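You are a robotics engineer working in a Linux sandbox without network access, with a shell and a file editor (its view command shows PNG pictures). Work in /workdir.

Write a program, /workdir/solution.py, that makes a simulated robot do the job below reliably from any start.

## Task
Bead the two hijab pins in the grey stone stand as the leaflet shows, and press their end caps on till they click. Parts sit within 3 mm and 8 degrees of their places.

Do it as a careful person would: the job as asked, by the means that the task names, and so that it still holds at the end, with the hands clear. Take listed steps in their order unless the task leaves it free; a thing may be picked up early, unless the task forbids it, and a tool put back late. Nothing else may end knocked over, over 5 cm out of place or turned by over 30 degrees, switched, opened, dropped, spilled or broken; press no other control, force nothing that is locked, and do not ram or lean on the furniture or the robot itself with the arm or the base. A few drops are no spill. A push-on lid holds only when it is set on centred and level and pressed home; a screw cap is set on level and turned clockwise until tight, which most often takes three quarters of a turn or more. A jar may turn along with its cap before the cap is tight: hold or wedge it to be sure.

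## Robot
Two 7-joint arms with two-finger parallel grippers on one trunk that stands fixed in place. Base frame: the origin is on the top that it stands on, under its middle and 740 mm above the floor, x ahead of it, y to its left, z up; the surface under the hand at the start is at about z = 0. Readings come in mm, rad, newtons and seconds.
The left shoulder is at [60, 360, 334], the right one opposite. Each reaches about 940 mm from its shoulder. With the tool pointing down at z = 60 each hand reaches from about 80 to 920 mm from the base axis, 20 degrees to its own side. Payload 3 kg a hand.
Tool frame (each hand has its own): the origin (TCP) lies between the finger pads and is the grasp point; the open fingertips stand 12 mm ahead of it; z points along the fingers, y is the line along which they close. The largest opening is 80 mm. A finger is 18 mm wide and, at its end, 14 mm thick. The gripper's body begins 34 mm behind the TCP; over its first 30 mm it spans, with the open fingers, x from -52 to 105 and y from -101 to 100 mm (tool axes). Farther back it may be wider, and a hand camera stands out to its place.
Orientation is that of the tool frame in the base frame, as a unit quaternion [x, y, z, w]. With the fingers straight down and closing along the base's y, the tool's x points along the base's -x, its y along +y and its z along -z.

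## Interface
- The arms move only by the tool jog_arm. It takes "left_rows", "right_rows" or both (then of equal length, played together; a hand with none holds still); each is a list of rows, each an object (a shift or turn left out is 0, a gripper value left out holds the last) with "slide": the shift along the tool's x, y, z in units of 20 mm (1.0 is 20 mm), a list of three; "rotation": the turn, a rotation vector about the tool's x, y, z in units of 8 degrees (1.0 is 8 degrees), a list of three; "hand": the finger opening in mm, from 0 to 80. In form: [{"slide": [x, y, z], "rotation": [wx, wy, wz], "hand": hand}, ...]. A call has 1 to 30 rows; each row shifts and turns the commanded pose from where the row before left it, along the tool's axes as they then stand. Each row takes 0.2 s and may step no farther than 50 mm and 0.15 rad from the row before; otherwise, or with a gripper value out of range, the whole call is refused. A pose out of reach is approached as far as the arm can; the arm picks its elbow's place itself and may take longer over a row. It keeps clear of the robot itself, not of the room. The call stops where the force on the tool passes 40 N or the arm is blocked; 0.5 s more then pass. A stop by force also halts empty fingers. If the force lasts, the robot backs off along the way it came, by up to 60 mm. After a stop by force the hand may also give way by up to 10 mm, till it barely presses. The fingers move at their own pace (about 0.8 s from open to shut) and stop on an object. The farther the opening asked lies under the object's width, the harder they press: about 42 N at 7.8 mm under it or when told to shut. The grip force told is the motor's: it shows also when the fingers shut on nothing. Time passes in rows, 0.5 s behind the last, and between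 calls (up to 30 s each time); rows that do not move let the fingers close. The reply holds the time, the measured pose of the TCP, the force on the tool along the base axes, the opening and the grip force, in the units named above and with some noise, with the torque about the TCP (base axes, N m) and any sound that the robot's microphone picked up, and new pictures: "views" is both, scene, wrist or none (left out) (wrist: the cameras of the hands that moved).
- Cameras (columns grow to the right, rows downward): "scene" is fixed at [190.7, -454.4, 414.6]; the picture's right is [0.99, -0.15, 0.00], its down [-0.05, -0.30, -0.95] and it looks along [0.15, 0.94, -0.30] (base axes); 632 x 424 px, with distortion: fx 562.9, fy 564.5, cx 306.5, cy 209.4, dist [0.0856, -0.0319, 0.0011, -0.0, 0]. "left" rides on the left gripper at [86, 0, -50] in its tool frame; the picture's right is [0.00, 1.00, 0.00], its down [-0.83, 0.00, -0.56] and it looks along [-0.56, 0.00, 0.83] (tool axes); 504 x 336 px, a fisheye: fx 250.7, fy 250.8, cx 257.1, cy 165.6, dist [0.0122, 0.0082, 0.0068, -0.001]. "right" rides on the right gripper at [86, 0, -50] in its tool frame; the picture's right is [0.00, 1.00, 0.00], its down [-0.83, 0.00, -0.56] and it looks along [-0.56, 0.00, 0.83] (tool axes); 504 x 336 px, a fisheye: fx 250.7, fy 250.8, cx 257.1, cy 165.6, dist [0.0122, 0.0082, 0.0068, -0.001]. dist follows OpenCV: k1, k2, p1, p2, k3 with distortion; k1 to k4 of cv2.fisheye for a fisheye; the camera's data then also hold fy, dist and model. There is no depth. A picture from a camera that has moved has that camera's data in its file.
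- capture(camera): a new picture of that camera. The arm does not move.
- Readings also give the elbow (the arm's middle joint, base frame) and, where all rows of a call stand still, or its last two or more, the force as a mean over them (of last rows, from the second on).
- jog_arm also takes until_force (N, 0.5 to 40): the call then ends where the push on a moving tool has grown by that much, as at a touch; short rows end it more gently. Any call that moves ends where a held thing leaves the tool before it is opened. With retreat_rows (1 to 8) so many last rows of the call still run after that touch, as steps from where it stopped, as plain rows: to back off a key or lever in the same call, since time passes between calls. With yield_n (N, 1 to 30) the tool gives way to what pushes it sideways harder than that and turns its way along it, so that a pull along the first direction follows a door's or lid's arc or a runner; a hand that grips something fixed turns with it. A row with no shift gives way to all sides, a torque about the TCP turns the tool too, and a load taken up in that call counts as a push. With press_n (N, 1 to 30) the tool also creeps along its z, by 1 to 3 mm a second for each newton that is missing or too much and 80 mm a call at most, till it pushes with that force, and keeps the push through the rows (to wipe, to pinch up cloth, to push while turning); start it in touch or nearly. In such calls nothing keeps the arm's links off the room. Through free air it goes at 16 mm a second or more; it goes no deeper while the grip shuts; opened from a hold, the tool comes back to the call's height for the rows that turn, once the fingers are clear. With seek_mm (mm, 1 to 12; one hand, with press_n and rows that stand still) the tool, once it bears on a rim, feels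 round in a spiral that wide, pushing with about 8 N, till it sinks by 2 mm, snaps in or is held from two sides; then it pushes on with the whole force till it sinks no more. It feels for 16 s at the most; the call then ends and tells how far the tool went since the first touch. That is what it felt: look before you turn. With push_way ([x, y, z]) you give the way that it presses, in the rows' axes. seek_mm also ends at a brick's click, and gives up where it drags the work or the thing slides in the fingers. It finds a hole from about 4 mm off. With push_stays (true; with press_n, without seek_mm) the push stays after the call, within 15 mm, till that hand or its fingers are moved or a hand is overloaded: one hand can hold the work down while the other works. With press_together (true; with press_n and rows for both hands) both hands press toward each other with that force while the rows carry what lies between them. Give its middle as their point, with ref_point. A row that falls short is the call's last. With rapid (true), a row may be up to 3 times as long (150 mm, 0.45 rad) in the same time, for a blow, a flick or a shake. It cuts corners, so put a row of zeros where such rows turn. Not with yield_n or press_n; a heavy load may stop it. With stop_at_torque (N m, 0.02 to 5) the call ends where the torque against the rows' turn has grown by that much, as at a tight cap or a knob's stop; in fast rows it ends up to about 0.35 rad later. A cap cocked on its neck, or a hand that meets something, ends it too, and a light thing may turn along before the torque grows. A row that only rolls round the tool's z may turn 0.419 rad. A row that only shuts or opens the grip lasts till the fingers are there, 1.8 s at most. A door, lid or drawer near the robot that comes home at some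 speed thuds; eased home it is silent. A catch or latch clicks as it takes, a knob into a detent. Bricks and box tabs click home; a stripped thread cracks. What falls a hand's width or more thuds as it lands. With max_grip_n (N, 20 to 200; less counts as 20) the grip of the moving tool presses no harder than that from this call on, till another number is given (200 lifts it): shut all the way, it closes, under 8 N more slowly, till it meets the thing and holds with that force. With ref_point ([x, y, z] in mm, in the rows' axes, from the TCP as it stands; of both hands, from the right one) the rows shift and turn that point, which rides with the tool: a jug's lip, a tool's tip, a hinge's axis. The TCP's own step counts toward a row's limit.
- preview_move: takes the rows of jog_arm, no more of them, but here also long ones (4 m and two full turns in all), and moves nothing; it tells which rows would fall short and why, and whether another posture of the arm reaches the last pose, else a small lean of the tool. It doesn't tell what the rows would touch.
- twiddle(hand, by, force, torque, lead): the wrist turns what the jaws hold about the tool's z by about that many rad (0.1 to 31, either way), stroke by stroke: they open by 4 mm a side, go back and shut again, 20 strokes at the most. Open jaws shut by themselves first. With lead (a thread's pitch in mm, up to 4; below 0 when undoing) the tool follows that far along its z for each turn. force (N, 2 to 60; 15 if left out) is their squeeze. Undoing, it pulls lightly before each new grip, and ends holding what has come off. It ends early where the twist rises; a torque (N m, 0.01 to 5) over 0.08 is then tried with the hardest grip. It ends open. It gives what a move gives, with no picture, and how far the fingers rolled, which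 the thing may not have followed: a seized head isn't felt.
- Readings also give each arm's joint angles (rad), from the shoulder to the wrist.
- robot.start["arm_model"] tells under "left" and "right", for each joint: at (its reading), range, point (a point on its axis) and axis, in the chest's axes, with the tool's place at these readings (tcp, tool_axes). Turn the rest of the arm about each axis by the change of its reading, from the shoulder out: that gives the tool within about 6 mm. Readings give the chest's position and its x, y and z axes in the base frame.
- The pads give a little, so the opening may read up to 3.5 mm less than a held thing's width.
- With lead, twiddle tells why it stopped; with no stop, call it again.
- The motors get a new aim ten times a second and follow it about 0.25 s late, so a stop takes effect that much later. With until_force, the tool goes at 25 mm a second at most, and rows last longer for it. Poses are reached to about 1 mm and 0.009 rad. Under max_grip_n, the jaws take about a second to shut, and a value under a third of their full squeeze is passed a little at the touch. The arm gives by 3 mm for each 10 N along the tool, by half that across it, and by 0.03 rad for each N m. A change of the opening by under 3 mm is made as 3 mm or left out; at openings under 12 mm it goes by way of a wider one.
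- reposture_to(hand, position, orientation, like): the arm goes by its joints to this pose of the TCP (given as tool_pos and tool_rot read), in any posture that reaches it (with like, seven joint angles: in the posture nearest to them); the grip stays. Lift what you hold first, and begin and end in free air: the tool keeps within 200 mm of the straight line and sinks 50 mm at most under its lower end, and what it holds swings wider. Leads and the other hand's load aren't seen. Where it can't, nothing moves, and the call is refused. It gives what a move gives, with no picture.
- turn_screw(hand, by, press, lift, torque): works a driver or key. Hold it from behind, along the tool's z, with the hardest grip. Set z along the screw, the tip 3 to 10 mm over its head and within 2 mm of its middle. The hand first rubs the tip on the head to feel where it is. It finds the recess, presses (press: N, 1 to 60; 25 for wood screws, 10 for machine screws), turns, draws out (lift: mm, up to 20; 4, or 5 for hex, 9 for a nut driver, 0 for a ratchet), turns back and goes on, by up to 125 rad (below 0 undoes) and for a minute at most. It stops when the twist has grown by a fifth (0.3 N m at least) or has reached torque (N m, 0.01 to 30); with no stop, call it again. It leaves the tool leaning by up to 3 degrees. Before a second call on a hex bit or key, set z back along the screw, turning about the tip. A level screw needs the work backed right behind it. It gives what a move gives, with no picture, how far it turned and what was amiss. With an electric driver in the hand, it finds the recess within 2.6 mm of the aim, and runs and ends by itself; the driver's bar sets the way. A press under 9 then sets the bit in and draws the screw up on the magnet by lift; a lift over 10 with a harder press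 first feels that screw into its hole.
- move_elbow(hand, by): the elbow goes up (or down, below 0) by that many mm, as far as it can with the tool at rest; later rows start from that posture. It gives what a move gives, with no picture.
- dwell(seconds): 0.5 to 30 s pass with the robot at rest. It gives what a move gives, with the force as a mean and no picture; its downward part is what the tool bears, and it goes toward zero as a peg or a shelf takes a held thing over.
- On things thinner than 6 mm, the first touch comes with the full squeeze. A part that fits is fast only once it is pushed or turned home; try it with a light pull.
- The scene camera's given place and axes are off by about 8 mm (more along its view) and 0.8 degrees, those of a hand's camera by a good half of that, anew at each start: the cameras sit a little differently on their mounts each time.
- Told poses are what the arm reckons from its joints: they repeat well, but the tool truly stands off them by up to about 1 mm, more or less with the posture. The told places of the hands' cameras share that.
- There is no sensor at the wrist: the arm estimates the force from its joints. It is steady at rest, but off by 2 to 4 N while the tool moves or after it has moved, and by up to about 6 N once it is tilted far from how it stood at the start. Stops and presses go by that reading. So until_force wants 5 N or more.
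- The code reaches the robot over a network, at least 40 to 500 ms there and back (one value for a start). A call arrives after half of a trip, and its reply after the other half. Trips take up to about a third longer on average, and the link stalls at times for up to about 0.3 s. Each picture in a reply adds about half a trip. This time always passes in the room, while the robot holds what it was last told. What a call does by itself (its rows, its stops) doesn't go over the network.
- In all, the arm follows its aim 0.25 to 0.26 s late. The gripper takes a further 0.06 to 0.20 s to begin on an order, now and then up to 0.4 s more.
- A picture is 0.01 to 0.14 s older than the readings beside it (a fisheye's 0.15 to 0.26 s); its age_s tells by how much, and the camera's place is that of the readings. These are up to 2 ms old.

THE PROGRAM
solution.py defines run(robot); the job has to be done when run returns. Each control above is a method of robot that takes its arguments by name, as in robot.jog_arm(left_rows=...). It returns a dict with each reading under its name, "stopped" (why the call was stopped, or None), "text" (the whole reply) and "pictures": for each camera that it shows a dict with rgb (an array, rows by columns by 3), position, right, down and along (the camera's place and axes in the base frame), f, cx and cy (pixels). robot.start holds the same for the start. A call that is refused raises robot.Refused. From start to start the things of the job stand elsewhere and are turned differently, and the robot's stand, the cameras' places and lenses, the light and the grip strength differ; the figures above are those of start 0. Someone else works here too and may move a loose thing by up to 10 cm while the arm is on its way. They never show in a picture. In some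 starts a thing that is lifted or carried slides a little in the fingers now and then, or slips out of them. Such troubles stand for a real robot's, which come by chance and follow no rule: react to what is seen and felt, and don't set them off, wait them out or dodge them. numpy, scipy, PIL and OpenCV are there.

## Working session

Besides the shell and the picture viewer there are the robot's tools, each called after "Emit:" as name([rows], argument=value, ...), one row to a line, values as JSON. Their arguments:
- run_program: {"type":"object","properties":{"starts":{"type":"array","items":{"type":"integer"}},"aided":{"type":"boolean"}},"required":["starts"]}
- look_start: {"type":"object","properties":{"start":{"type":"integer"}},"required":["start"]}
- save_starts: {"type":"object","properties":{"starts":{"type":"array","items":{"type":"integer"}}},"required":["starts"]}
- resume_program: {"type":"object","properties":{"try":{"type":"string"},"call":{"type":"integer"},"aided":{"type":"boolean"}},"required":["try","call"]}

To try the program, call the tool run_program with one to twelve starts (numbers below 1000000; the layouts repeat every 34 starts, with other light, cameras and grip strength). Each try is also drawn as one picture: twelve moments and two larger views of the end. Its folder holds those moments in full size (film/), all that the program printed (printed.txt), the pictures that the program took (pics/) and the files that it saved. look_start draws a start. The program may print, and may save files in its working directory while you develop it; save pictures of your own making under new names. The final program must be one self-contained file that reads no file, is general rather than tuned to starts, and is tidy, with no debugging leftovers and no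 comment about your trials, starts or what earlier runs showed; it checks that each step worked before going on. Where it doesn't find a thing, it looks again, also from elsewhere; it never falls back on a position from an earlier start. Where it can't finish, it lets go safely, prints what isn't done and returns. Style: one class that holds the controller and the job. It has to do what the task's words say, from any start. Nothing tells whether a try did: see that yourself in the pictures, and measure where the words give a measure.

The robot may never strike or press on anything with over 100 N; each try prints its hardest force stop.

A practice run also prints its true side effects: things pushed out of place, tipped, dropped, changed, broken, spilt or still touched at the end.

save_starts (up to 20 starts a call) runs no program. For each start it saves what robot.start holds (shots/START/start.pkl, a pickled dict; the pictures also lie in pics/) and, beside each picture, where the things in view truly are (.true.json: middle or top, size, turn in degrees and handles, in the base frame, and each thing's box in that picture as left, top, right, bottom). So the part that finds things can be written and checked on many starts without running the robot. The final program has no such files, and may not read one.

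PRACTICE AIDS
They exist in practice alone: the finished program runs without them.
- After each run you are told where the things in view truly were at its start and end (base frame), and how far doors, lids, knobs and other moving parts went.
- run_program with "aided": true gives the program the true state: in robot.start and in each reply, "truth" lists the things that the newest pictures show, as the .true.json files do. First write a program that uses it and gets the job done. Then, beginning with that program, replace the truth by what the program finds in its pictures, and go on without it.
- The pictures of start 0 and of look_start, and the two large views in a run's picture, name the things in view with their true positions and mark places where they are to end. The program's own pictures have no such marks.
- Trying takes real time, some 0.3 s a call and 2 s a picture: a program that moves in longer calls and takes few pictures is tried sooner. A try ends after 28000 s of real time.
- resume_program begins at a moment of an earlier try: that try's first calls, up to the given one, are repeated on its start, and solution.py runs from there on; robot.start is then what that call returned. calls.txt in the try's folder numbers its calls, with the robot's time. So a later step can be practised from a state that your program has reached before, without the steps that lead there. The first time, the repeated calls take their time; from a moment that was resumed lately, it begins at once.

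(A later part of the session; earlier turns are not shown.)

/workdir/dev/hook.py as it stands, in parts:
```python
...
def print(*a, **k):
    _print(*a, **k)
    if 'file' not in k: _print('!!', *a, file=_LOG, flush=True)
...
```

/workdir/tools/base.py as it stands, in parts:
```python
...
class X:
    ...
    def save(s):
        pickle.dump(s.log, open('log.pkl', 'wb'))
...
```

View /workdir/runs/050_start256/film.png

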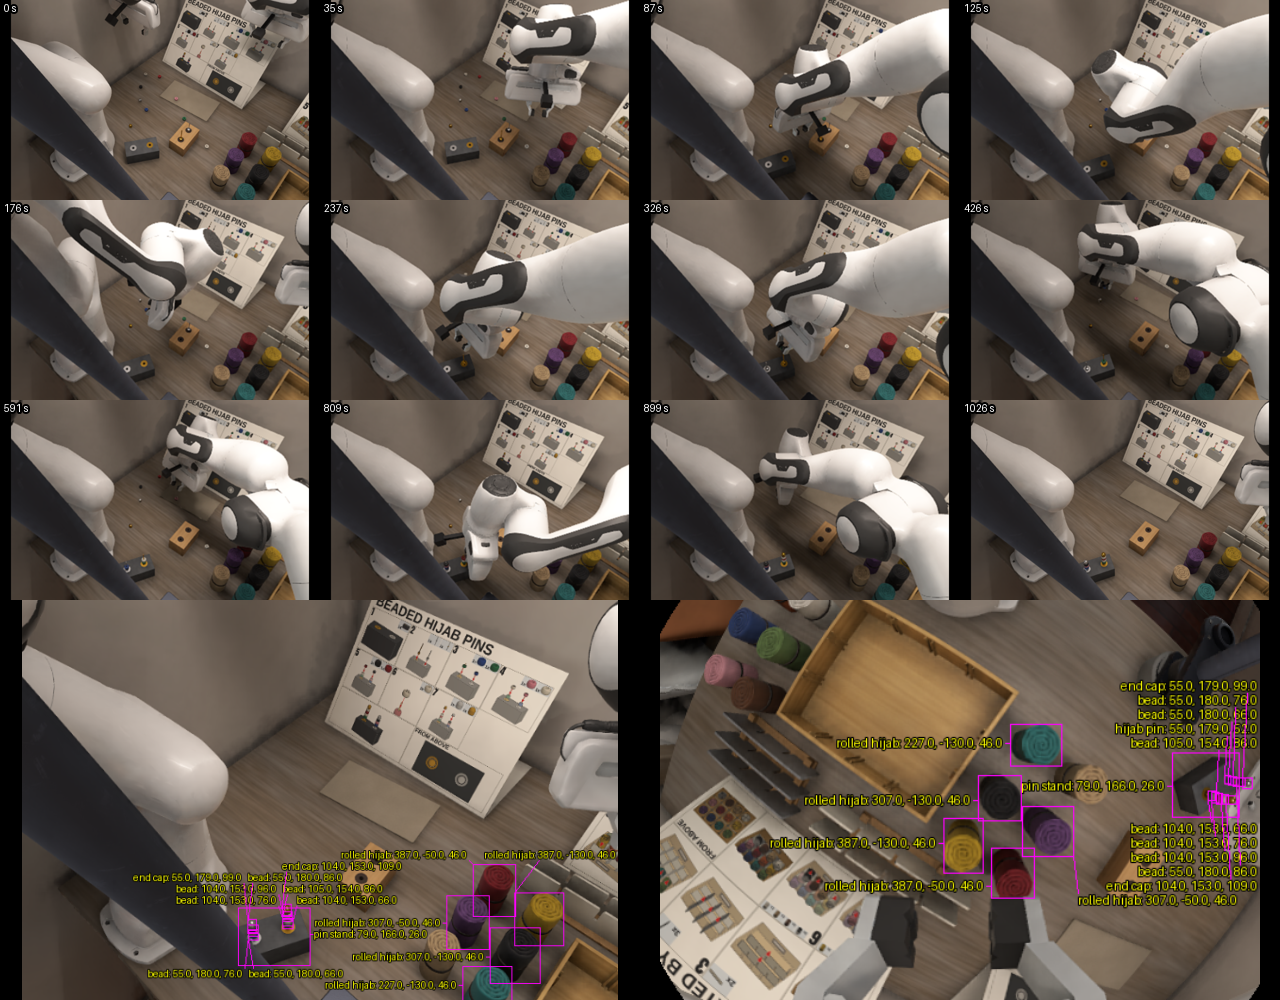

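```bash
cd /workdir; ls runs/050_start256 runs/050_start256/film; head -c 3000 runs/050_start256/calls.txt; echo; for s in 257 260; do echo == $s; grep -n -i "stop\|block\|short" runs/050_start$s/calls.txt | head -20; done
```

```text
runs/050_start256:
calls.txt
film
film.png
pics
printed.txt
solution.py

runs/050_start256/film:
00_0s.png
01_35s.png
02_87s.png
03_125s.png
04_176s.png
05_237s.png
06_326s.png
07_426s.png
08_591s.png
09_809s.png
10_899s.png
11_1026s.png
1 1.5 s jog_arm
2 4.0 s reposture_to
3 5.5 s reposture_to
4 6.8 s dwell
5 7.2 s capture
6 9.3 s reposture_to
7 10.6 s dwell
8 10.9 s capture
9 13.1 s reposture_to
10 14.4 s dwell
11 14.8 s capture
12 17.2 s reposture_to
13 18.5 s dwell
14 18.8 s capture
15 21.0 s reposture_to
16 22.3 s dwell
17 22.7 s capture
18 25.3 s reposture_to
19 26.7 s dwell
20 27.1 s capture
21 28.9 s jog_arm
22 31.3 s reposture_to
23 33.6 s reposture_to
24 34.9 s dwell
25 35.3 s capture
26 37.5 s reposture_to
27 38.9 s dwell
28 39.3 s capture
29 41.3 s reposture_to
30 43.1 s reposture_to
31 44.4 s dwell
32 44.8 s capture
33 47.1 s reposture_to
34 48.5 s dwell
35 48.9 s capture
36 81.2 s reposture_to
37 82.6 s dwell
38 83.0 s capture
39 87.0 s reposture_to
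40 89.4 s reposture_to
41 91.8 s reposture_to
42 93.2 s reposture_to
43 94.6 s dwell
44 94.9 s capture
45 99.0 s reposture_to
46 101.5 s reposture_to
47 103.8 s reposture_to
48 105.8 s reposture_to
49 107.1 s dwell
50 107.5 s capture
51 109.6 s reposture_to
52 111.0 s dwell
53 111.4 s capture
54 113.7 s reposture_to
55 115.7 s reposture_to
56 117.0 s dwell
57 117.3 s capture
58 118.6 s jog_arm
59 119.9 s dwell
60 120.3 s capture
61 121.7 s jog_arm
62 123.0 s dwell
63 123.3 s capture
64 124.7 s jog_arm
65 126.1 s jog_arm
66 127.2 s jog_arm
67 129.3 s jog_arm
68 130.5 s jog_arm
69 132.8 s jog_arm
70 134.1 s dwell
71 134.4 s capture
72 136.3 s reposture_to
73 138.3 s reposture_to
74 140.3 s reposture_to
75 142.0 s reposture_to
76 143.2 s jog_arm
77 144.6 s dwell
78 144.9 s capture
79 146.3 s jog_arm
80 147.7 s dwell
81 148.0 s capture
82 150.7 s reposture_to
83 153.1 s reposture_to
84 154.4 s dwell
85 154.7 s capture
86 156.3 s reposture_to
87 158.3 s reposture_to
88 159.7 s dwell
89 160.1 s capture
90 162.6 s reposture_to
91 163.9 s dwell
92 164.3 s capture
93 166.3 s reposture_to
94 167.7 s dwell
95 168.1 s capture
96 171.0 s reposture_to
97 172.3 s dwell
98 172.6 s capture
99 174.5 s reposture_to
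100 175.8 s dwell
101 176.2 s capture
102 178.7 s reposture_to
103 180.9 s reposture_to
104 182.4 s dwell
105 182.7 s capture
106 184.7 s reposture_to
107 186.1 s dwell
108 186.4 s capture
109 189.0 s reposture_to
110 190.4 s dwell
111 190.8 s capture
112 192.5 s reposture_to
113 193.8 s dwell
114 194.2 s capture
115 210.9 s reposture_to
116 212.7 s reposture_to
117 214.0 s reposture_to
118 215.1 s jog_arm
119 216.4 s dwell
120 216.8 s capture
121 218.2 s jog_arm
122 219.5 s dwell
123 219.8 s capture
124 221.1 s jog_arm
125 223.8 s jog_arm
126 224.9 s jog_arm
127 227.4 s jog_arm
128 229.5 s jog_arm
129 231.6 s jog_arm
130 233.1 s jog_arm
131 235.3 s jog_arm
132 236.7 s dwell
133 237.0 s capture
134 240.9 s reposture_to
135 242.3 s dwell
136 242.7 s capture
137 243.9 s jog_arm
138 245.3 s dwell
139 245.7 s capture
140 247.1 s jog_arm
141 248.4 s dwell
142 248.8 s capture
143 250.2 s jog_arm
144 251.6 s jog_arm
145 253.5 s jog_arm
146 254.9 s jog_arm
147 257.1 s jog_arm
148 258.5 s dwell
149 258.8 s capture
150 264.1 s reposture_t
== 257
== 260
```

```bash
cd /workdir; sed -n 420,900p solution.py
```

```text
            sightings = list({id(hits[j][1][0]): hits[j][1] for j in np.nonzero(near)[0][::-1]}.values())
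            if len(sightings) >= max(2, 0.45 * sum(self.sees(view, point) for view in views)):
                marks.append(SimpleNamespace(pos=point, height=z, doubt=2.5, blur=0.8, sightings=sightings))
        return marks

    @staticmethod
    def rectangles(points, feature, limit, size, allowed):
        """The places and yaws at which a feature rises most all round a rectangle; no edge counts over limit."""
        slope = np.array(np.gradient(cv2.GaussianBlur(feature.astype(np.float32), (0, 0), 1.0)))
        slope *= limit / np.maximum(np.hypot(*slope), limit)
        source = -(np.gradient(slope[0], axis=0) + np.gradient(slope[1], axis=1)).astype(np.float32)
        offsets = 2.0 * np.moveaxis(np.mgrid[-64:65, -64:65], 0, -1)
        best, yaws = np.zeros((2, *source.shape))
        for yaw in np.radians(np.arange(0, 180, 2)):
            inside = (np.array(size[:2]) / 2 - abs(offsets @ turn("z", yaw)[:2, :2])).min(-1)
            fit = cv2.filter2D(source, -1, np.clip(inside / 2 + 0.5, 0, 1).astype(np.float32)) * allowed
            yaws[fit > best] = yaw
            best = np.maximum(best, fit)
        peaks = (best == maximum_filter(best, 9)) & (best > 0)
        return [(flat(points[peaks][k]), yaws[peaks][k]) for k in np.argsort(-best[peaks])]

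    def fit_box(self, box, views, span):
        pose, score = self.search(lambda p: sum(self.box_score(v, box, p) for v in views) / len(views),
                                  np.r_[box.pos[:2], box.yaw], (span, span, span / 70))
        return np.r_[pose[:2], 0], pose[2], score

    def find_box(self, shape, views):
        """The stand, the block or the board; a ringed box's yaw points from its gold to its silver end."""
        points, top = self.top_view(views, shape["size"][2])
        if shape["ring"]:
            feature, limit, count, least = np.exp(-((self.hue(top) - shape["hue"]) ** 2).sum(-1) / 0.03), 0.12, 12, 0.58
        else:
            feature, limit, count, least = np.log(top[..., 0] + 0.05), 0.015, 1, 0.15
        allowed = self.clearance(np.dstack([points, 0 * points[..., 0]])[:, :, None], self.room[1:]) > 10
        best = None
        for pos, yaw in self.rectangles(points, feature, limit, shape["size"], allowed)[:count]:
            box = SimpleNamespace(**shape, pos=pos, yaw=yaw, marks={}, aside=0 * UP)
            if near := [v for v in views if self.sees(v, pos + box.size[2] * UP, 560)]:
                box.pos, box.yaw, box.score = self.fit_box(box, near, 6)
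                if box.score > (best.score + 0.03 if best else least):
                    best, witnesses = box, near
        if best and best.ring:
            lift, radius = (0, 8.5) if shape is STAND else (6, 3.5)
            gold, silver = (self.yellowness(witnesses, self.seat(best, metal) + lift * UP, radius) for metal in PIN_TIP)
            best.yaw += np.pi * (gold < silver)
        return best

    @staticmethod
    def seat(box, metal):
        """The middle of a box's ring for the gold or the silver pin."""
        return box.pos + turn("z", box.yaw) @ (box.pitch / (-2 if metal == "gold" else 2), 0, box.size[2])

    def yellowness(self, views, point, radius):
        ring = point + radius * self.fan(UP, 16)
        return np.mean([np.median(self.hue(self.sample(v.img, self.project(v, ring)))[:, 1]) for v in views])

    def find_room(self, views):
        """The table, the wall on the left, the leaflets ahead and the other job's things on the right."""
        points, top = self.top_view(views, 0)
        x, y, light = points[:, 0, 0], points[0, :, 1], np.log(top[..., 0] + 0.05)
        drop = gaussian_filter1d(np.median(np.gradient(light[(x > 130) & (x < 480)], axis=1), 0), 1.5)
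        edge = y[np.argmin(np.where((y > 450) & (y < 725), drop, 0))]

        rise = np.clip(np.gradient(light, axis=0), 0, 0.15).astype(np.float32)
        ahead = x[(x > 440) & (x < 670)]
        best = (-1,)
        for slant in np.arange(-0.16, 0.16, 0.01):
            lines = np.dstack(np.broadcast_arrays(np.arange(len(y)), (ahead[:, None] - slant * (y - 300) - x[0]) / 2))
            fit = cv2.blur(self.sample(rise, lines), (int(LEAFLET_WIDTH / 2), 1), borderType=cv2.BORDER_CONSTANT)
            fit *= (y > edge - 400) & (y < edge - LEAFLET_WIDTH / 2 + 20)
            i, j = np.unravel_index(fit.argmax(), fit.shape)
            best = max(best, (fit.max(), ahead[i] - slant * (y[j] - 300), y[j], slant))
        foot = np.array([best[1], best[2], 0])
        face = turn("z", best[3]) @ turn("y", np.radians(90 - LEAFLET_SLOPE))
        self.room = [TABLE, solid((400, edge + WALL_GAP + 500, 0), (2000, 500, 2000)),
                     solid(foot + face @ (96, 0, 130), (100, LEAFLET_WIDTH / 2 + 8, 180), face),
                     solid((foot[0] + LEAFLET_DEPTH + 500, 0, 0), (500, 2000, 2000))]

        hits = [hit for view in views for hit in self.discs(view, ROLL_HEIGHT, ROLL_RADIUS, 3.0, False)]
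        rolls = []
        for mark in self.gather(hits, views, ROLL_HEIGHT, 8):
            near = [v for v in views if self.sees(v, mark.pos)] or views
            pos, score = self.search(lambda p: sum(self.rim(v, p, ROLL_RADIUS) for v in near) / len(near),
                                     mark.pos, (5, 5, 0), 5, 120)
            if pos[0] < foot[0] - 40 and pos[1] < edge - 400:
                rolls.append((pos[0], pos[1], score if len(near) > 2 else 0.8 * score))
        plain = [roll for roll in rolls if roll[2] > 0.31]
        if not plain:
            raise Setback("the rolled hijabs are not in sight")
        far, row, _ = np.max(plain, 0)
        near = min(roll[0] for roll in rolls if roll[2] > 0.31 or (roll[2] > 0.17 and abs(roll[1] - row) < 8))
        radius, height = ROLL_RADIUS + 3, ROLL_HEIGHT + 3
        self.room += [solid((at, row - 500, 0), (0, 500, height), radius=radius)
                      for at in np.linspace(near, far, round((far - near) / ROLL_PITCH) + 1)]
        self.room += [solid((far + 300, row - 510, 0), (300, 500, 70)),
                      solid((foot[0] + 190, row - 510, 0), (200, 500, 270))]

    # ------------------------------------------------------------------ kinematics

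    @staticmethod
    def forward(hand, joints):
        """Tool position, tool rotation and link frames for one posture or many."""
        q = np.moveaxis(joints * SIGN[hand], -1, 0)
        swivel = turn("z", q[0])
        upper = swivel @ turn("y", q[1]) @ turn("z", q[2])
        lower = upper @ turn("y", q[3])
        roll = lower @ turn("z", q[4])
        bend = roll @ turn("y", q[5])
        elbow = SHOULDER[hand] + upper @ UPPER_ARM
        wrist = elbow + lower @ FOREARM
        shoulder = np.broadcast_to(SHOULDER[hand], elbow.shape)
        frames = [(shoulder, turn("z", 0 * q[0])), (shoulder, swivel), (shoulder, upper),
                  (elbow, lower), (wrist, roll), (wrist, bend)]
        return wrist + bend @ WRIST, bend @ turn("z", q[6]), frames

    @staticmethod
    def inverse(hand, pos, rot, count=90):
        """Elbow-up postures that reach a pose, swept over the last joint."""
        q7 = np.linspace(LOW[6], HIGH[6], count) * SIGN[hand][6]
        bend = rot @ turn("z", -q7)
        reach = pos - bend @ WRIST - SHOULDER[hand]
        a, b = np.linalg.norm(UPPER_ARM), np.linalg.norm(FOREARM)
        found = []
        with np.errstate(invalid="ignore", divide="ignore"):
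            q4 = (np.arccos(((reach ** 2).sum(1) - a * a - b * b) / (2 * a * b))
                  + np.arcsin(UPPER_ARM[0] / a) - np.arcsin(FOREARM[0] / b))
            span = turn("y", -q4) @ UPPER_ARM + FOREARM
            x, _, z = np.einsum("nij,ni->jn", bend, reach)
            for side in (1, -1):
                q6 = (np.arctan2(-x, z) + side * np.arccos(span[:, 2] / np.hypot(x, z)) + 1.5) % (2 * np.pi) - 1.5
                roll = bend @ turn("y", -q6)
                u, v, _ = np.einsum("nij,ni->jn", roll, reach)
                q5 = np.arctan2(-v / span[:, 0], u / span[:, 0])
                upper = roll @ turn("z", -q5) @ turn("y", -q4)
                for s in (1, -1):
                    found.append(np.stack([np.arctan2(s * upper[:, 1, 2], s * upper[:, 0, 2]),
                                           s * np.arccos(upper[:, 2, 2]),
                                           np.arctan2(s * upper[:, 2, 1], -s * upper[:, 2, 0]), q4, q5, q6, q7], -1))
            q = np.concatenate(found) * SIGN[hand]
            return q[np.all((q > LOW + 0.03) & (q < HIGH - 0.03), 1) & (abs(q[:, 2]) < 2) & (abs(q[:, 1]) < 1.6)]

    def follow(self, hand, joints, shift, twist=0 * UP):
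        """The postures through which the arm passes when it is jogged by a shift and a twist."""
        count = int(max(np.linalg.norm(shift) / 12, np.linalg.norm(twist) / 0.05)) + 1
        path = [joints]
        for _ in range(count):
            pos, rot, _ = self.forward(hand, path[-1] + 1e-4 * np.eye(8, 7, -1))
            jacobian = np.c_[(pos[1:] - pos[0]) / 1000, Rotation.from_matrix(rot[1:] @ rot[0].T).as_rotvec()].T / 1e-4
            path.append(path[-1] + np.linalg.pinv(jacobian) @ np.r_[shift / 1000, twist] / count)

    # ------------------------------------------------------------------ keeping clear

    @staticmethod
    def placed(spheres, pos, rot):
        centres = pos[..., None, :] + spheres[:, :3] @ np.swapaxes(rot, -1, -2)
        return np.concatenate([centres, np.broadcast_to(spheres[:, 3:], centres.shape[:-1] + (1,))], -1)

    @staticmethod
    def gripper(*gaps):
        finger = np.concatenate([FINGER + (0, gap / 2, 0, 0) for gap in gaps])
        return np.r_[PALM, finger, finger * (1, -1, 1, 1)]

    def body(self, hand, joints, tool):
        """Spheres of an arm, link by link, with those of the tool last."""
        pos, rot, frames = self.forward(hand, joints)
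        mirror = (1, SIGN[hand][0], 1, 1)
        links = [self.placed(link * mirror, *frame) for link, frame in zip(LINKS, frames)]
        return links + [self.placed(tool, pos, rot)]

    def obstacles(self, without=()):
        """Everything known to stand on the table, as solids."""
        out = list(self.room)
        if self.board is not None:
            half = np.array(self.board.size) * (0.5, 0.5, 1)
            out.append(solid(self.board.pos, half, turn("z", self.board.yaw), radius=1, weight=12))
        for box in (self.stand, self.block):
            if box is not None and not any(box is other for other in without):
                half = np.array(box.size) / 2
                out.append(solid(box.pos + half[2] * UP, half + 1, turn("z", box.yaw)))
        for part in self.parts:
            if part.pos is None or any(part is other for other in without):
                continue
            if part.kind == "pin":
                reach = (PIN_TIP[part.colour] - PIN_POINT) / 2
                middle = part.pos + part.axis * (reach + PIN_POINT)
                rot = np.c_[self.fan(part.axis, 4)[:2].T, part.axis]
                out.append(solid(middle, (0, 0, reach + 6), rot, radius=8))
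            else:
                out.append(solid(part.pos, (0, 0, 7), radius=9))
        return np.array(out)

    @staticmethod
    def clearance(spheres, solids):
        """Least weighted distance from each set of spheres to the solids."""
        least = np.full(spheres.shape[:-1], np.inf)
        for s in solids:
            d = abs((spheres[..., :3] - s[:3]) @ s[6:15].reshape(3, 3)) - s[3:6]
            beside = np.hypot(np.maximum(d[..., 0], 0), np.maximum(d[..., 1], 0)) - s[15]
            beside += np.minimum(np.maximum(d[..., 0], d[..., 1]), 0)
            distance = np.hypot(np.maximum(beside, 0), np.maximum(d[..., 2], 0))
            distance += np.minimum(np.maximum(beside, d[..., 2]), 0)
            least = np.minimum(least, (distance - spheres[..., 3]) * s[16])
        return least.min(-1)

    @staticmethod
    def apart(spheres, others):
        """Least distance from each set of spheres to some other spheres."""
        least = (cdist(spheres[..., :3].reshape(-1, 3), others[:, :3]) - others[:, 3]).min(1)
        return (least.reshape(spheres.shape[:-1]) - spheres[..., 3]).min(-1)

    def arm_clearance(self, hand, joints, tool, solids, other_joints):
        """For each posture, the room left to the solids, the arm's own links and the other arm."""
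        links = self.body(hand, joints, tool)
        other = np.concatenate(self.body(OTHER[hand], other_joints, PALM)[1:])
        front = np.concatenate([*links[4:-1], links[-1][:, tool[:, 3] > 0]], 1)
        own = [self.apart(a, b) - 16 for a, b in zip(front, np.concatenate(links[1:3], 1))]
        return np.min([self.clearance(np.concatenate(links[2:-1], 1), solids) - 6, self.clearance(links[-1], solids),
                       self.apart(np.concatenate([links[3], front], 1), KEEP_OUT), own,
                       self.apart(np.concatenate(links[2:], 1), other) - 14], 0)

    # ------------------------------------------------------------------ planning

    @staticmethod
    def strain(q):
        """How ill a posture suits fine work: near joint limits, twisted or stretched."""
        slack = np.minimum(q - LOW, HIGH - q) / (0.4, 0.4, 0.4, 0.15, 0.4, 0.4, 0.3)
        return ((np.maximum(1 - slack, 0) ** 2).sum(-1) + 0.15 * (abs(q[..., 2]) + abs(q[..., 4]))
                + 1.5 * np.maximum(1.1 - q[..., 3], 0))

    def parked(self, hand):
        pos, heading, tilt = PARK[hand]
        q = self.inverse(hand, np.array(pos), stance(heading, tilt))
        return q[self.strain(q).argmin()]

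    @staticmethod
    def within_limits(path):
        return np.all((path > LOW + 0.015) & (path < HIGH - 0.015))

    def hand_room(self, tool, tcps, rots, solids):
        """The room left round the hand at each of its poses."""
        spheres = self.placed(tool, tcps, rots)
        return np.minimum(self.clearance(spheres, solids), self.apart(spheres[..., tool[:, 3] > 0, :], KEEP_OUT))

    def approach(self, hand, point, tilt, hold, rise, gaps=(OPEN,), without=(), headings=range(0, 360, 10),
                 slant=False, leeway=0):
        """The best stance for bringing the tool's point hold onto a point, or None.

        The hand comes down from rise mm above or, with slant, along its fingers. It may use up leeway mm
        of the margins that are built into the obstacles.
        """
        solids, tool = self.obstacles(without), self.gripper(*gaps)
        other = self.parked(OTHER[hand])
        headings = np.array([heading for heading in headings if not any(
            hand == b.hand and abs(tilt - b.tilt) < 5 and abs((heading - b.heading + 180) % 360 - 180) < 25
            and np.linalg.norm(point - b.point) < 15 for b in self.barred)], float)
        rots = stance(headings, tilt)
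        tcps = point - rots @ hold
        room = self.hand_room(tool, tcps, rots, solids) + leeway
        options = []
        for k in np.nonzero(room > 0)[0]:
            q = self.inverse(hand, tcps[k], rots[k])
            cost = self.strain(q) + 0.04 * abs(q - self.joints(hand)).sum(1) + 2 * max(1 - room[k] / 20, 0) ** 2
            options += [(c, k, posture) for c, posture in zip(cost, q)]
        options.sort(key=lambda option: option[0])
        best = None
        for first in range(0, len(options), 60):
            batch = options[first:first + 60]
            free = self.arm_clearance(hand, np.array([option[2] for option in batch]), PALM, solids, other) + leeway
            for (cost, k, q), space in zip(batch, free):
                if space <= 0 or (best and cost + max(1 - space / 25, 0) ** 2 >= best.cost):
                    continue
                way = -rots[k][:, 2] if slant else UP
                path = self.follow(hand, q, rise * way)
                space = self.arm_clearance(hand, path, PALM, solids, other).min() + leeway
                cost += max(1 - space / 25, 0) ** 2 + self.strain(path).max() - self.strain(q)
                smooth = abs(np.diff(path, axis=0)).max() < 0.15 and self.within_limits(path)
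                lane = self.hand_room(tool, np.linspace(tcps[k], tcps[k] + rise * way, 5), rots[k], solids) + leeway
                if space > 0 and smooth and lane.min() > 0 and (best is None or cost < best.cost):
                    best = SimpleNamespace(hand=hand, heading=headings[k], tilt=tilt, rot=rots[k], hold=hold,
                                           point=point, tcp=tcps[k], way=way, rise=rise, below=q, above=path[-1],
                                           gaps=gaps, leeway=leeway, cost=cost)
            if best and best.cost < batch[-1][0]:
                break
        return best

    def snug_approach(self, *arguments, **options):
        """An approach with the usual margins or else, at a higher cost, a tight one."""
        plan = self.approach(*arguments, **options)
        if plan is None and (plan := self.approach(*arguments, headings=range(0, 360, 5), leeway=3, **options)):
            plan.cost += 3
        return plan

    @staticmethod
    def pinch(tilt, depth, by_the_edge=False):
        """Where between the pads a point lies that is depth above the fingers' lowest corner."""
        sin, cos = abs(np.sin(np.radians(tilt))), np.cos(np.radians(tilt))
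        x = min(abs(tilt) / 5.5, 6)
        if by_the_edge:
            x = min(x, max(9 - (depth - 1.6 * cos) / (sin + 1e-9), 0))
        return np.array([-x * np.sign(tilt), 0, 12 - (depth - (9 - x) * sin) / cos])

    def load(self, hand):
        """Spheres of the hand as it is now, with what it carries; a pin may have slid down or swung round."""
        tool, held = self.gripper(self.gap(hand)), self.held
        if held is None or held.hand != hand:
            return tool
        points = held.pos[None]
        if held.part.kind == "pin":
            points = np.r_[held.pos + np.outer(np.linspace(PIN_POINT - PIN_SLIDE, 50, 11), held.axis),
                           np.outer(np.linspace(20, 80, 6), UP)]
        return np.r_[tool, np.c_[points, np.full(len(points), 8)]]

    def route(self, hand, goal):
        """Postures that lead clear of everything to a goal, joined by straight lines in joint space."""
        tool, other = self.load(hand), self.joints(OTHER[hand])
        solids = self.obstacles([self.held.part] if self.held else [])
        solids[:, 16] = 1
        ends = np.array([self.joints(hand), goal])
        given = self.arm_clearance(hand, ends, tool, solids, other) - 1.5

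        def advance(a, b):
            """How far the arm gets on the way from a to b; near the ends it needs no more room than it has there."""
            q = np.linspace(a, b, int(abs(b - a).max() / 0.025) + 2)
            needed = np.minimum(margin, (given + margin * cdist(q, ends)).min(1))
            clear = self.arm_clearance(hand, q, tool, solids, other) >= needed
            return b if clear.all() else q[max(clear.argmin() - 3, 0)]

        rng = np.random.default_rng(len(self.barred))
        escapes = np.array([self.follow(hand, q, shift)[k] for q in ends
                            for shift in (*ESCAPES, -150 * self.forward(hand, q)[1][:, 2]) for k in (4, 8, -1)])
        anchors = np.r_[ends, [self.parked(hand)]]
        for margin, count in ((16, 60), (7, 400)):
            blends = rng.dirichlet((0.7, 0.7, 0.7), (count, 7))
            scattered = (blends * anchors.T).sum(2) + rng.normal(0, 0.35, (count, 7))
            path = self.connect(ends, np.clip(np.r_[escapes, scattered], LOW + 0.05, HIGH - 0.05), advance)
            if path:
                return path
        raise Setback(f"no clear way for the {hand} arm")

    @staticmethod
    def connect(ends, targets, advance):
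        """Grow branches from both ends toward targets until two meet; returns the chain without its detours."""
        trees = [[[end]] for end in ends]

        def grow(tree, target):
            branch = min(tree, key=lambda branch: np.linalg.norm(branch[-1] - target))
            reached = advance(branch[-1], target)
            if reached is target or abs(reached - branch[-1]).max() > 0.05:
                branch = branch + [reached]
                tree.append(branch)
            return branch

        for target, side in product([ends[0], *targets], (0, 1)):
            branch = grow(trees[side], target)
            meeting = grow(trees[1 - side], branch[-1])
            if meeting[-1] is branch[-1]:
                chain = (branch + meeting[-2::-1])[::-1 if side else 1]
                path = [chain.pop(0)]
                while chain:
                    last = next((k for k in range(len(chain) - 1, 0, -1) if advance(path[-1], chain[k]) is chain[k]), 0)
                    path.append(chain[last])
                    del chain[:last + 1]
                return path
        return None

    # ------------------------------------------------------------------ moving

    def joints(self, hand):
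        return np.array(self.state[f"{hand}_joint angles"])

    def pose(self, hand):
        return np.array(self.state[f"{hand}_tool_pos"]), Rotation.from_quat(self.state[f"{hand}_tool_rot"]).as_matrix()

    def gap(self, hand):
        return self.state[f"{hand}_finger_gap"]

    def force(self, hand):
        return np.array(self.state[f"{hand}_wrist_force"])

    def command(self, control, **arguments):
        """Call one of the robot's moves; listen for a click, and notice a part that has left the fingers."""
        try:
            self.state = getattr(self.robot, control)(**arguments)
        except self.robot.Refused as refusal:
            raise Refusal(f"a move was refused: {refusal}")
        self.clicked |= "snap" in self.state["text"] or "click" in self.state["text"]
        held = self.held
        if held and (self.gap(held.hand) < held.gap / 2 or "left the tool" in (self.state["stopped"] or "")):
            self.held = None
            self.lose(held.part, self.pose(held.hand)[0])
            raise Setback(f"the {held.part.name} slipped from the fingers")

    def travel(self, hand, goal):
        """Take an arm to a posture, with the other arm out of the way."""
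        other = OTHER[hand]
        rest = self.parked(other)
        if np.linalg.norm(self.forward(other, rest)[0] - self.pose(other)[0]) > 30:
            self.swing(other, rest)
        self.swing(hand, goal)

    def swing(self, hand, goal):
        """Follow a route by the joints."""
        path = self.route(hand, goal)
        for start, end in zip(path, path[1:]):
            stops = np.linspace(start, end, int(abs(end - start).max() / 1.1) + 2)
            for a, b in zip(stops, stops[1:]):
                pos, rot, _ = self.forward(hand, b)
                try:
                    self.command("reposture_to", hand=hand, position=pos.tolist(), like=b.tolist(),
                                 orientation=Rotation.from_matrix(rot).as_quat().tolist())
                except Refusal:
                    self.feel_along(hand, a, b)
                meant, reached = (np.concatenate(self.body(hand, q, PALM)[2:]) for q in (b, self.joints(hand)))
                if self.state["stopped"] or abs(reached - meant).max() > 35:
                    raise Setback(f"the {hand} arm did not get through")

    def feel_along(self, hand, start, end):
        """Jog along a stretch that the robot will not take by the joints, for as long as each step is clear."""
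        for q in np.linspace(start, end, int(abs(end - start).max() / 0.15) + 2)[1:]:
            (here, now), (pos, rot, _) = self.pose(hand), self.forward(hand, q)
            clear = self.can_shift(hand, pos - here, Rotation.from_matrix(rot @ now.T).as_rotvec())
            if not clear or abs(self.joints(hand) - q).max() > 0.45 or self.jog(hand, pos, rot, touch=15, slack=12):
                return

    def jog(self, hand, pos, rot, step=30.0, touch=None, slack=5):
        """Move in a straight line. With touch (N) it may end early, and tells whether it did."""
        for _ in range(2):
            here, now = self.pose(hand)
            twist = Rotation.from_matrix(now.T @ rot).as_rotvec()
            count = int(min(max(np.linalg.norm(pos - here) / step, np.linalg.norm(twist) / 0.1), 29)) + 1
            turned = Rotation.from_rotvec(np.outer(np.arange(count) / count, twist)).as_matrix()
            rows = [{"slide": ((pos - here) @ now @ part / count / 20).tolist(),
                     "rotation": (np.degrees(twist) / count / 8).tolist()} for part in turned]
            self.command("jog_arm", **{f"{hand}_rows": rows}, **({"until_force": touch} if touch else {}))
            if self.state["stopped"]:
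                if touch:
                    return True
                break
            if np.linalg.norm(self.pose(hand)[0] - pos) <= slack:
                return False
        raise Setback(f"the {hand} hand fell short of its aim")

    def settle(self, hand, pos, rot, within):
        """Creep onto a pose until the joints' friction leaves no more than a given error."""
        for _ in range(6):
            if np.linalg.norm(self.pose(hand)[0] - pos) <= within:
                break
            self.jog(hand, pos, rot)

    def can_shift(self, hand, shift, twist=0 * UP):
        """Whether a jog from the present pose keeps clear of everything and within the joints' limits."""
        path = self.follow(hand, self.joints(hand), shift, twist)
        room = self.arm_clearance(hand, path, self.load(hand), self.obstacles([self.held.part] if self.held else []),
                                  self.joints(OTHER[hand]))
        return self.within_limits(path[1:]) and room.min() > min(room[0] - 1, 3)

    def fingers(self, hand, gap, squeeze=FIRM):
        if gap == 0 or abs(self.gap(hand) - gap) > 2:
            self.command("jog_arm", **{f"{hand}_rows": [{"hand": float(gap)}]}, max_grip_n=squeeze)

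    def tighten(self, hand):
        self.command("jog_arm", **{f"{hand}_rows": [{}]}, max_grip_n=FIRM)

    def hover(self, plan):
        """Go to the top of a planned approach."""
        try:
            if self.held is None:
                self.fingers(plan.hand, OPEN)
            self.travel(plan.hand, plan.above)
        except Setback:
            self.barred.append(plan)
            raise

    def two_looks(self, plan):
        """Pictures from a little to either side, drawn back so that the fingers do not hide what is below."""
        hand = plan.hand
        pos, rot = self.pose(hand)
        back = -np.interp(plan.tilt, (-25, 45, 65), (0, 24, 62)) * plan.way[2] ** 4 * unit(flat(rot[:, 0]))
        views = []
        for side in (rot[:, 1], -rot[:, 1]):
```

```bash
cd /workdir; python -c "
from PIL import Image
import glob
fs=sorted(glob.glob('runs/050_start256/film/*.png'))[1:5]
ims=[Image.open(f) for f in fs]
w,h=ims[0].size;print(w,h)
o=Image.new('RGB',(2*w,2*h))
for k,i in enumerate(ims):o.paste(i,(k%2*w,k//2*h))
o.save('out/f256.png')
"; cat dev/hook.py; for s in 257 260; do echo == $s; cat runs/050_start$s/printed.txt; awk '{print $4,$5,$6,$7}' runs/050_start$s/calls.txt | sort | uniq -c; done
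```

```text
640 400


# ======== development only ========
import pickle as _pk, time as _tm, traceback as _tb
np.set_printoptions(precision=2, suppress=True, linewidth=220)
_LOG = open('log.txt', 'w'); _EV = []; _REP = []
def _f(a):
    if isinstance(a, SimpleNamespace):
        if hasattr(a, 'heading'): return f'<{a.hand[0]} t{a.tilt} h{a.heading:.0f} c{a.cost:.1f} p{a.point.round()} y{a.hold[1]:.0f}>'
        if hasattr(a, 'kind'): return f'<{a.colour} {a.kind} {None if a.pos is None else a.pos.round(1)} {a.axis.round(2) if a.axis[2]<.999 else ""}>'
        if hasattr(a, 'yaw'): return f'<box {a.pos.round(1)} {np.degrees(a.yaw):.1f} s{a.score:.2f}>'
        return '<v>'
    if isinstance(a, (list, tuple)): return '(' + ' '.join(_f(x) for x in a[:4]) + ')'
    if isinstance(a, (float, np.floating)): return f'{a:.2f}'
    return str(a)
class _Robot:
    def __init__(s, r): s.r = r; s.start = s.last = r.start; s.Refused = r.Refused; s.n = 0; s.truth = r.start.get('truth'); s.t = 0
    def __getattr__(s, name):
        def call(**k):
            if name in ('reposture_to', 'jog_arm'): _REP.append([s.n, name, k, {h: s.last[h + '_joint angles'] for h in HANDS}, None, ''])
            try: rep = getattr(s.r, name)(**k)
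            except s.Refused as e: print('   REFUSED', name, e, file=_LOG); raise
            if name in ('reposture_to', 'jog_arm'): _REP[-1][4:] = {h: rep[h + '_joint angles'] for h in HANDS}, rep['text'][-400:]
            if 'left_joint angles' in rep: s.last = rep
            s.n += 1; s.t = rep.get('time_s', s.t)
            if rep.get('truth') and name == 'capture': s.truth = rep['truth']
            extra = [l[:110] for l in rep['text'].split('\n') if not l.startswith(('left_', 'right_', 'chest', 'time_s')) and 'allow a turn' not in l and 'so far' not in l and name != 'capture']
            h = k.get('hand') or ('left' if 'left_rows' in k else 'right')
            if name in ('jog_arm', 'reposture_to'): print(f'    .{s.n}', name[:3], h[0], np.array(rep[h + '_tool_pos']), 'F', rep[h + '_wrist_force'], 'g', rep[h + '_finger_gap'], k.get('until_force', ''), *extra, file=_LOG)
            elif extra: print(f'    .{s.n}', name, *extra, file=_LOG)
            if name == 'capture': s.pic = rep['pictures'][k['camera']]
            return rep
        return call
def _near(s, p, names):
    T = [t for t in s.robot.truth or [] if t['name'] in names]
    if not T or p is None: return ''
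    t = min(T, key=lambda t: np.linalg.norm(np.array(t['centre'][:2]) - p[:2]) + .3 * abs(t['centre'][2] - p[2])); return f" TRUE {t['centre']} tilt {t['tilt']}"
def _wrap(name, before=False, keep=False):
    fn = getattr(PinBeader, name)
    def w(s, *a, **k):
        if before: print(f'[{s.robot.n} {s.robot.t:.0f}s] >', name, *map(_f, a), file=_LOG, flush=True)
        pre = _pk.dumps(([_light(x) for x in a], s.mount, s.gain, s.held and {**vars(s.held), 'part': _light(s.held.part)}, {q: v for q, v in s.state.items() if q not in ('pictures', 'text', 'truth')}, s.board)) if keep else None
        r = fn(s, *a, **k); x = ''
        if name == 'inspect': x = _near(s, a[0].pos, ('bead', 'end cap'))
        if name == 'inspect_pin': x = f'guess {a[1].collar} {a[1].clarity:.2f}' + _near(s, a[1].collar, ('hijab pin',))
        if name == 'measure_seat': x = _near(s, r, ('hijab pin',))
        if name == 'in_hand':
            p, R = s.pose(s.held.hand); x = f' was {s.held.pos} {s.held.axis} world {p + R @ r}' + _near(s, p + R @ r, ('bead', 'end cap'))
        if name == 'calibrate': x = ' '.join(f'{m[:3]}{np.degrees(m[3:])}' for m in s.mount.values())
        if name in ('survey', 'identify'): x = ' '.join(_f(p) for p in s.parts) + _f([s.stand, s.block, s.board])
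        if not before or x: print(f'[{s.robot.n}]  ', name, *[_f(q) for q in a[:1]], '->', _f(r), x, file=_LOG, flush=True)
        if keep: _EV.append((name, s.robot.n, pre, r, s.robot.truth))
        return r
    setattr(PinBeader, name, w)
def _light(x):
    if isinstance(x, list): return [_light(y) for y in x]
    if isinstance(x, SimpleNamespace) and hasattr(x, 'rgb'): return x.idx
    if isinstance(x, SimpleNamespace) and hasattr(x, 'close_ups'): return SimpleNamespace(**{**vars(x), 'close_ups': []})
    if isinstance(x, SimpleNamespace) and hasattr(x, 'views'): return SimpleNamespace(**{**vars(x), 'views': _light(x.views)})
    if isinstance(x, SimpleNamespace) and hasattr(x, 'heading'): return None
    return x
_PICS = []; _look = PinBeader.look
def _lk(s, h):
    v = _look(s, h); v.idx = len(_PICS); _PICS.append((h, s.robot.pic, s.robot.truth, s.robot.n)); return v
PinBeader.look = _lk
for _n in ('survey', 'seat_pin', 'fit_part', 'relay', 'hunt', 'tune', 'pick', 'grasp', 'hover', 'set_down', 'lower_onto', 'put_aside', 'press_cap', 'slide', 'hunt_on', 'has_landed', 'hunt_pin', 'lift_pin', 'lay_pin', 'plant_pin'): _wrap(_n, True)
for _n in ('inspect', 'in_hand', 'measure_seat', 'shows'): _wrap(_n, keep=True)
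_hs = PinBeader.has_stayed
def _hs2(s, box, a, b): print('   stayed', [round(s.fit_box(box, [v], 4)[2], 2) for v in (a, b)], file=_LOG); return _hs(s, box, a, b)
PinBeader.has_stayed = _hs2
_wrap('calibrate'); _wrap('inspect_pin')
_print = print
def print(*a, **k):
    _print(*a, **k)
    if 'file' not in k: _print('!!', *a, file=_LOG, flush=True)
import io as _io, os as _os
_SNAP = {}
class _P(_pk.Pickler):
    def persistent_id(s, o): return o.idx if isinstance(o, SimpleNamespace) and hasattr(o, 'rgb') else None
_attempt = PinBeader.attempt
def _att(s, step, *a, **k):
    if _RESUME and (step.__name__ in ('survey', 'bring_out') or a and getattr(a[0], 'done', False)): return True
    def guarded(*a):
        try: step(*a)
        except Setback: raise
        except Exception: print('BUG', _tb.format_exc()[-600:]); raise
    f = _io.BytesIO(); _P(f).dump({k: v for k, v in vars(s).items() if k not in ('robot', 'state')}); _SNAP[s.robot.n] = f.getvalue()
    return _attempt(s, guarded, *a, **k)
PinBeader.attempt = _att
def run(robot):
    t = _tm.process_time(); b = PinBeader(_Robot(robot))
    if _RESUME:
        pics, _, _, gain, snap, *_ = _pk.load(open(f'/workdir/runs/{_RESUME[0]}/log.pkl', 'rb')); b.gain = gain; cache = {}
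        _PICS.extend(pics); b.robot.n = _RESUME[1]
        class U(_pk.Unpickler):
            def persistent_load(s, i):
                if i not in cache: cache[i] = b.view(*pics[i][:2]); cache[i].idx = i
                return cache[i]
        vars(b).update(U(_io.BytesIO(snap[max(k for k in snap if k <= _RESUME[1])])).load())
        if len(_RESUME) > 2: b.lose(next(p for p in b.parts if not p.done), b.pose(_RESUME[2])[0])
    try: b.run()
    except Exception: print(_tb.format_exc()[-400:])
    print('cpu %.0f' % (_tm.process_time() - t)); _LOG.flush()
    _pk.dump((_PICS, _EV, b.mount, b.gain, _SNAP, _REP), open('log.pkl', 'wb'))
_RESUME = _SKIP = None
== 257
Setback: the left arm did not get through.
Both pins are beaded and capped.
     93 capture   
     93 dwell   
    249 jog_arm   
    148 reposture_to   
== 260
Setback: the left arm did not get through.
Both pins are beaded and capped.
     79 capture   
     79 dwell   
    228 jog_arm   
     94 reposture_to   
```

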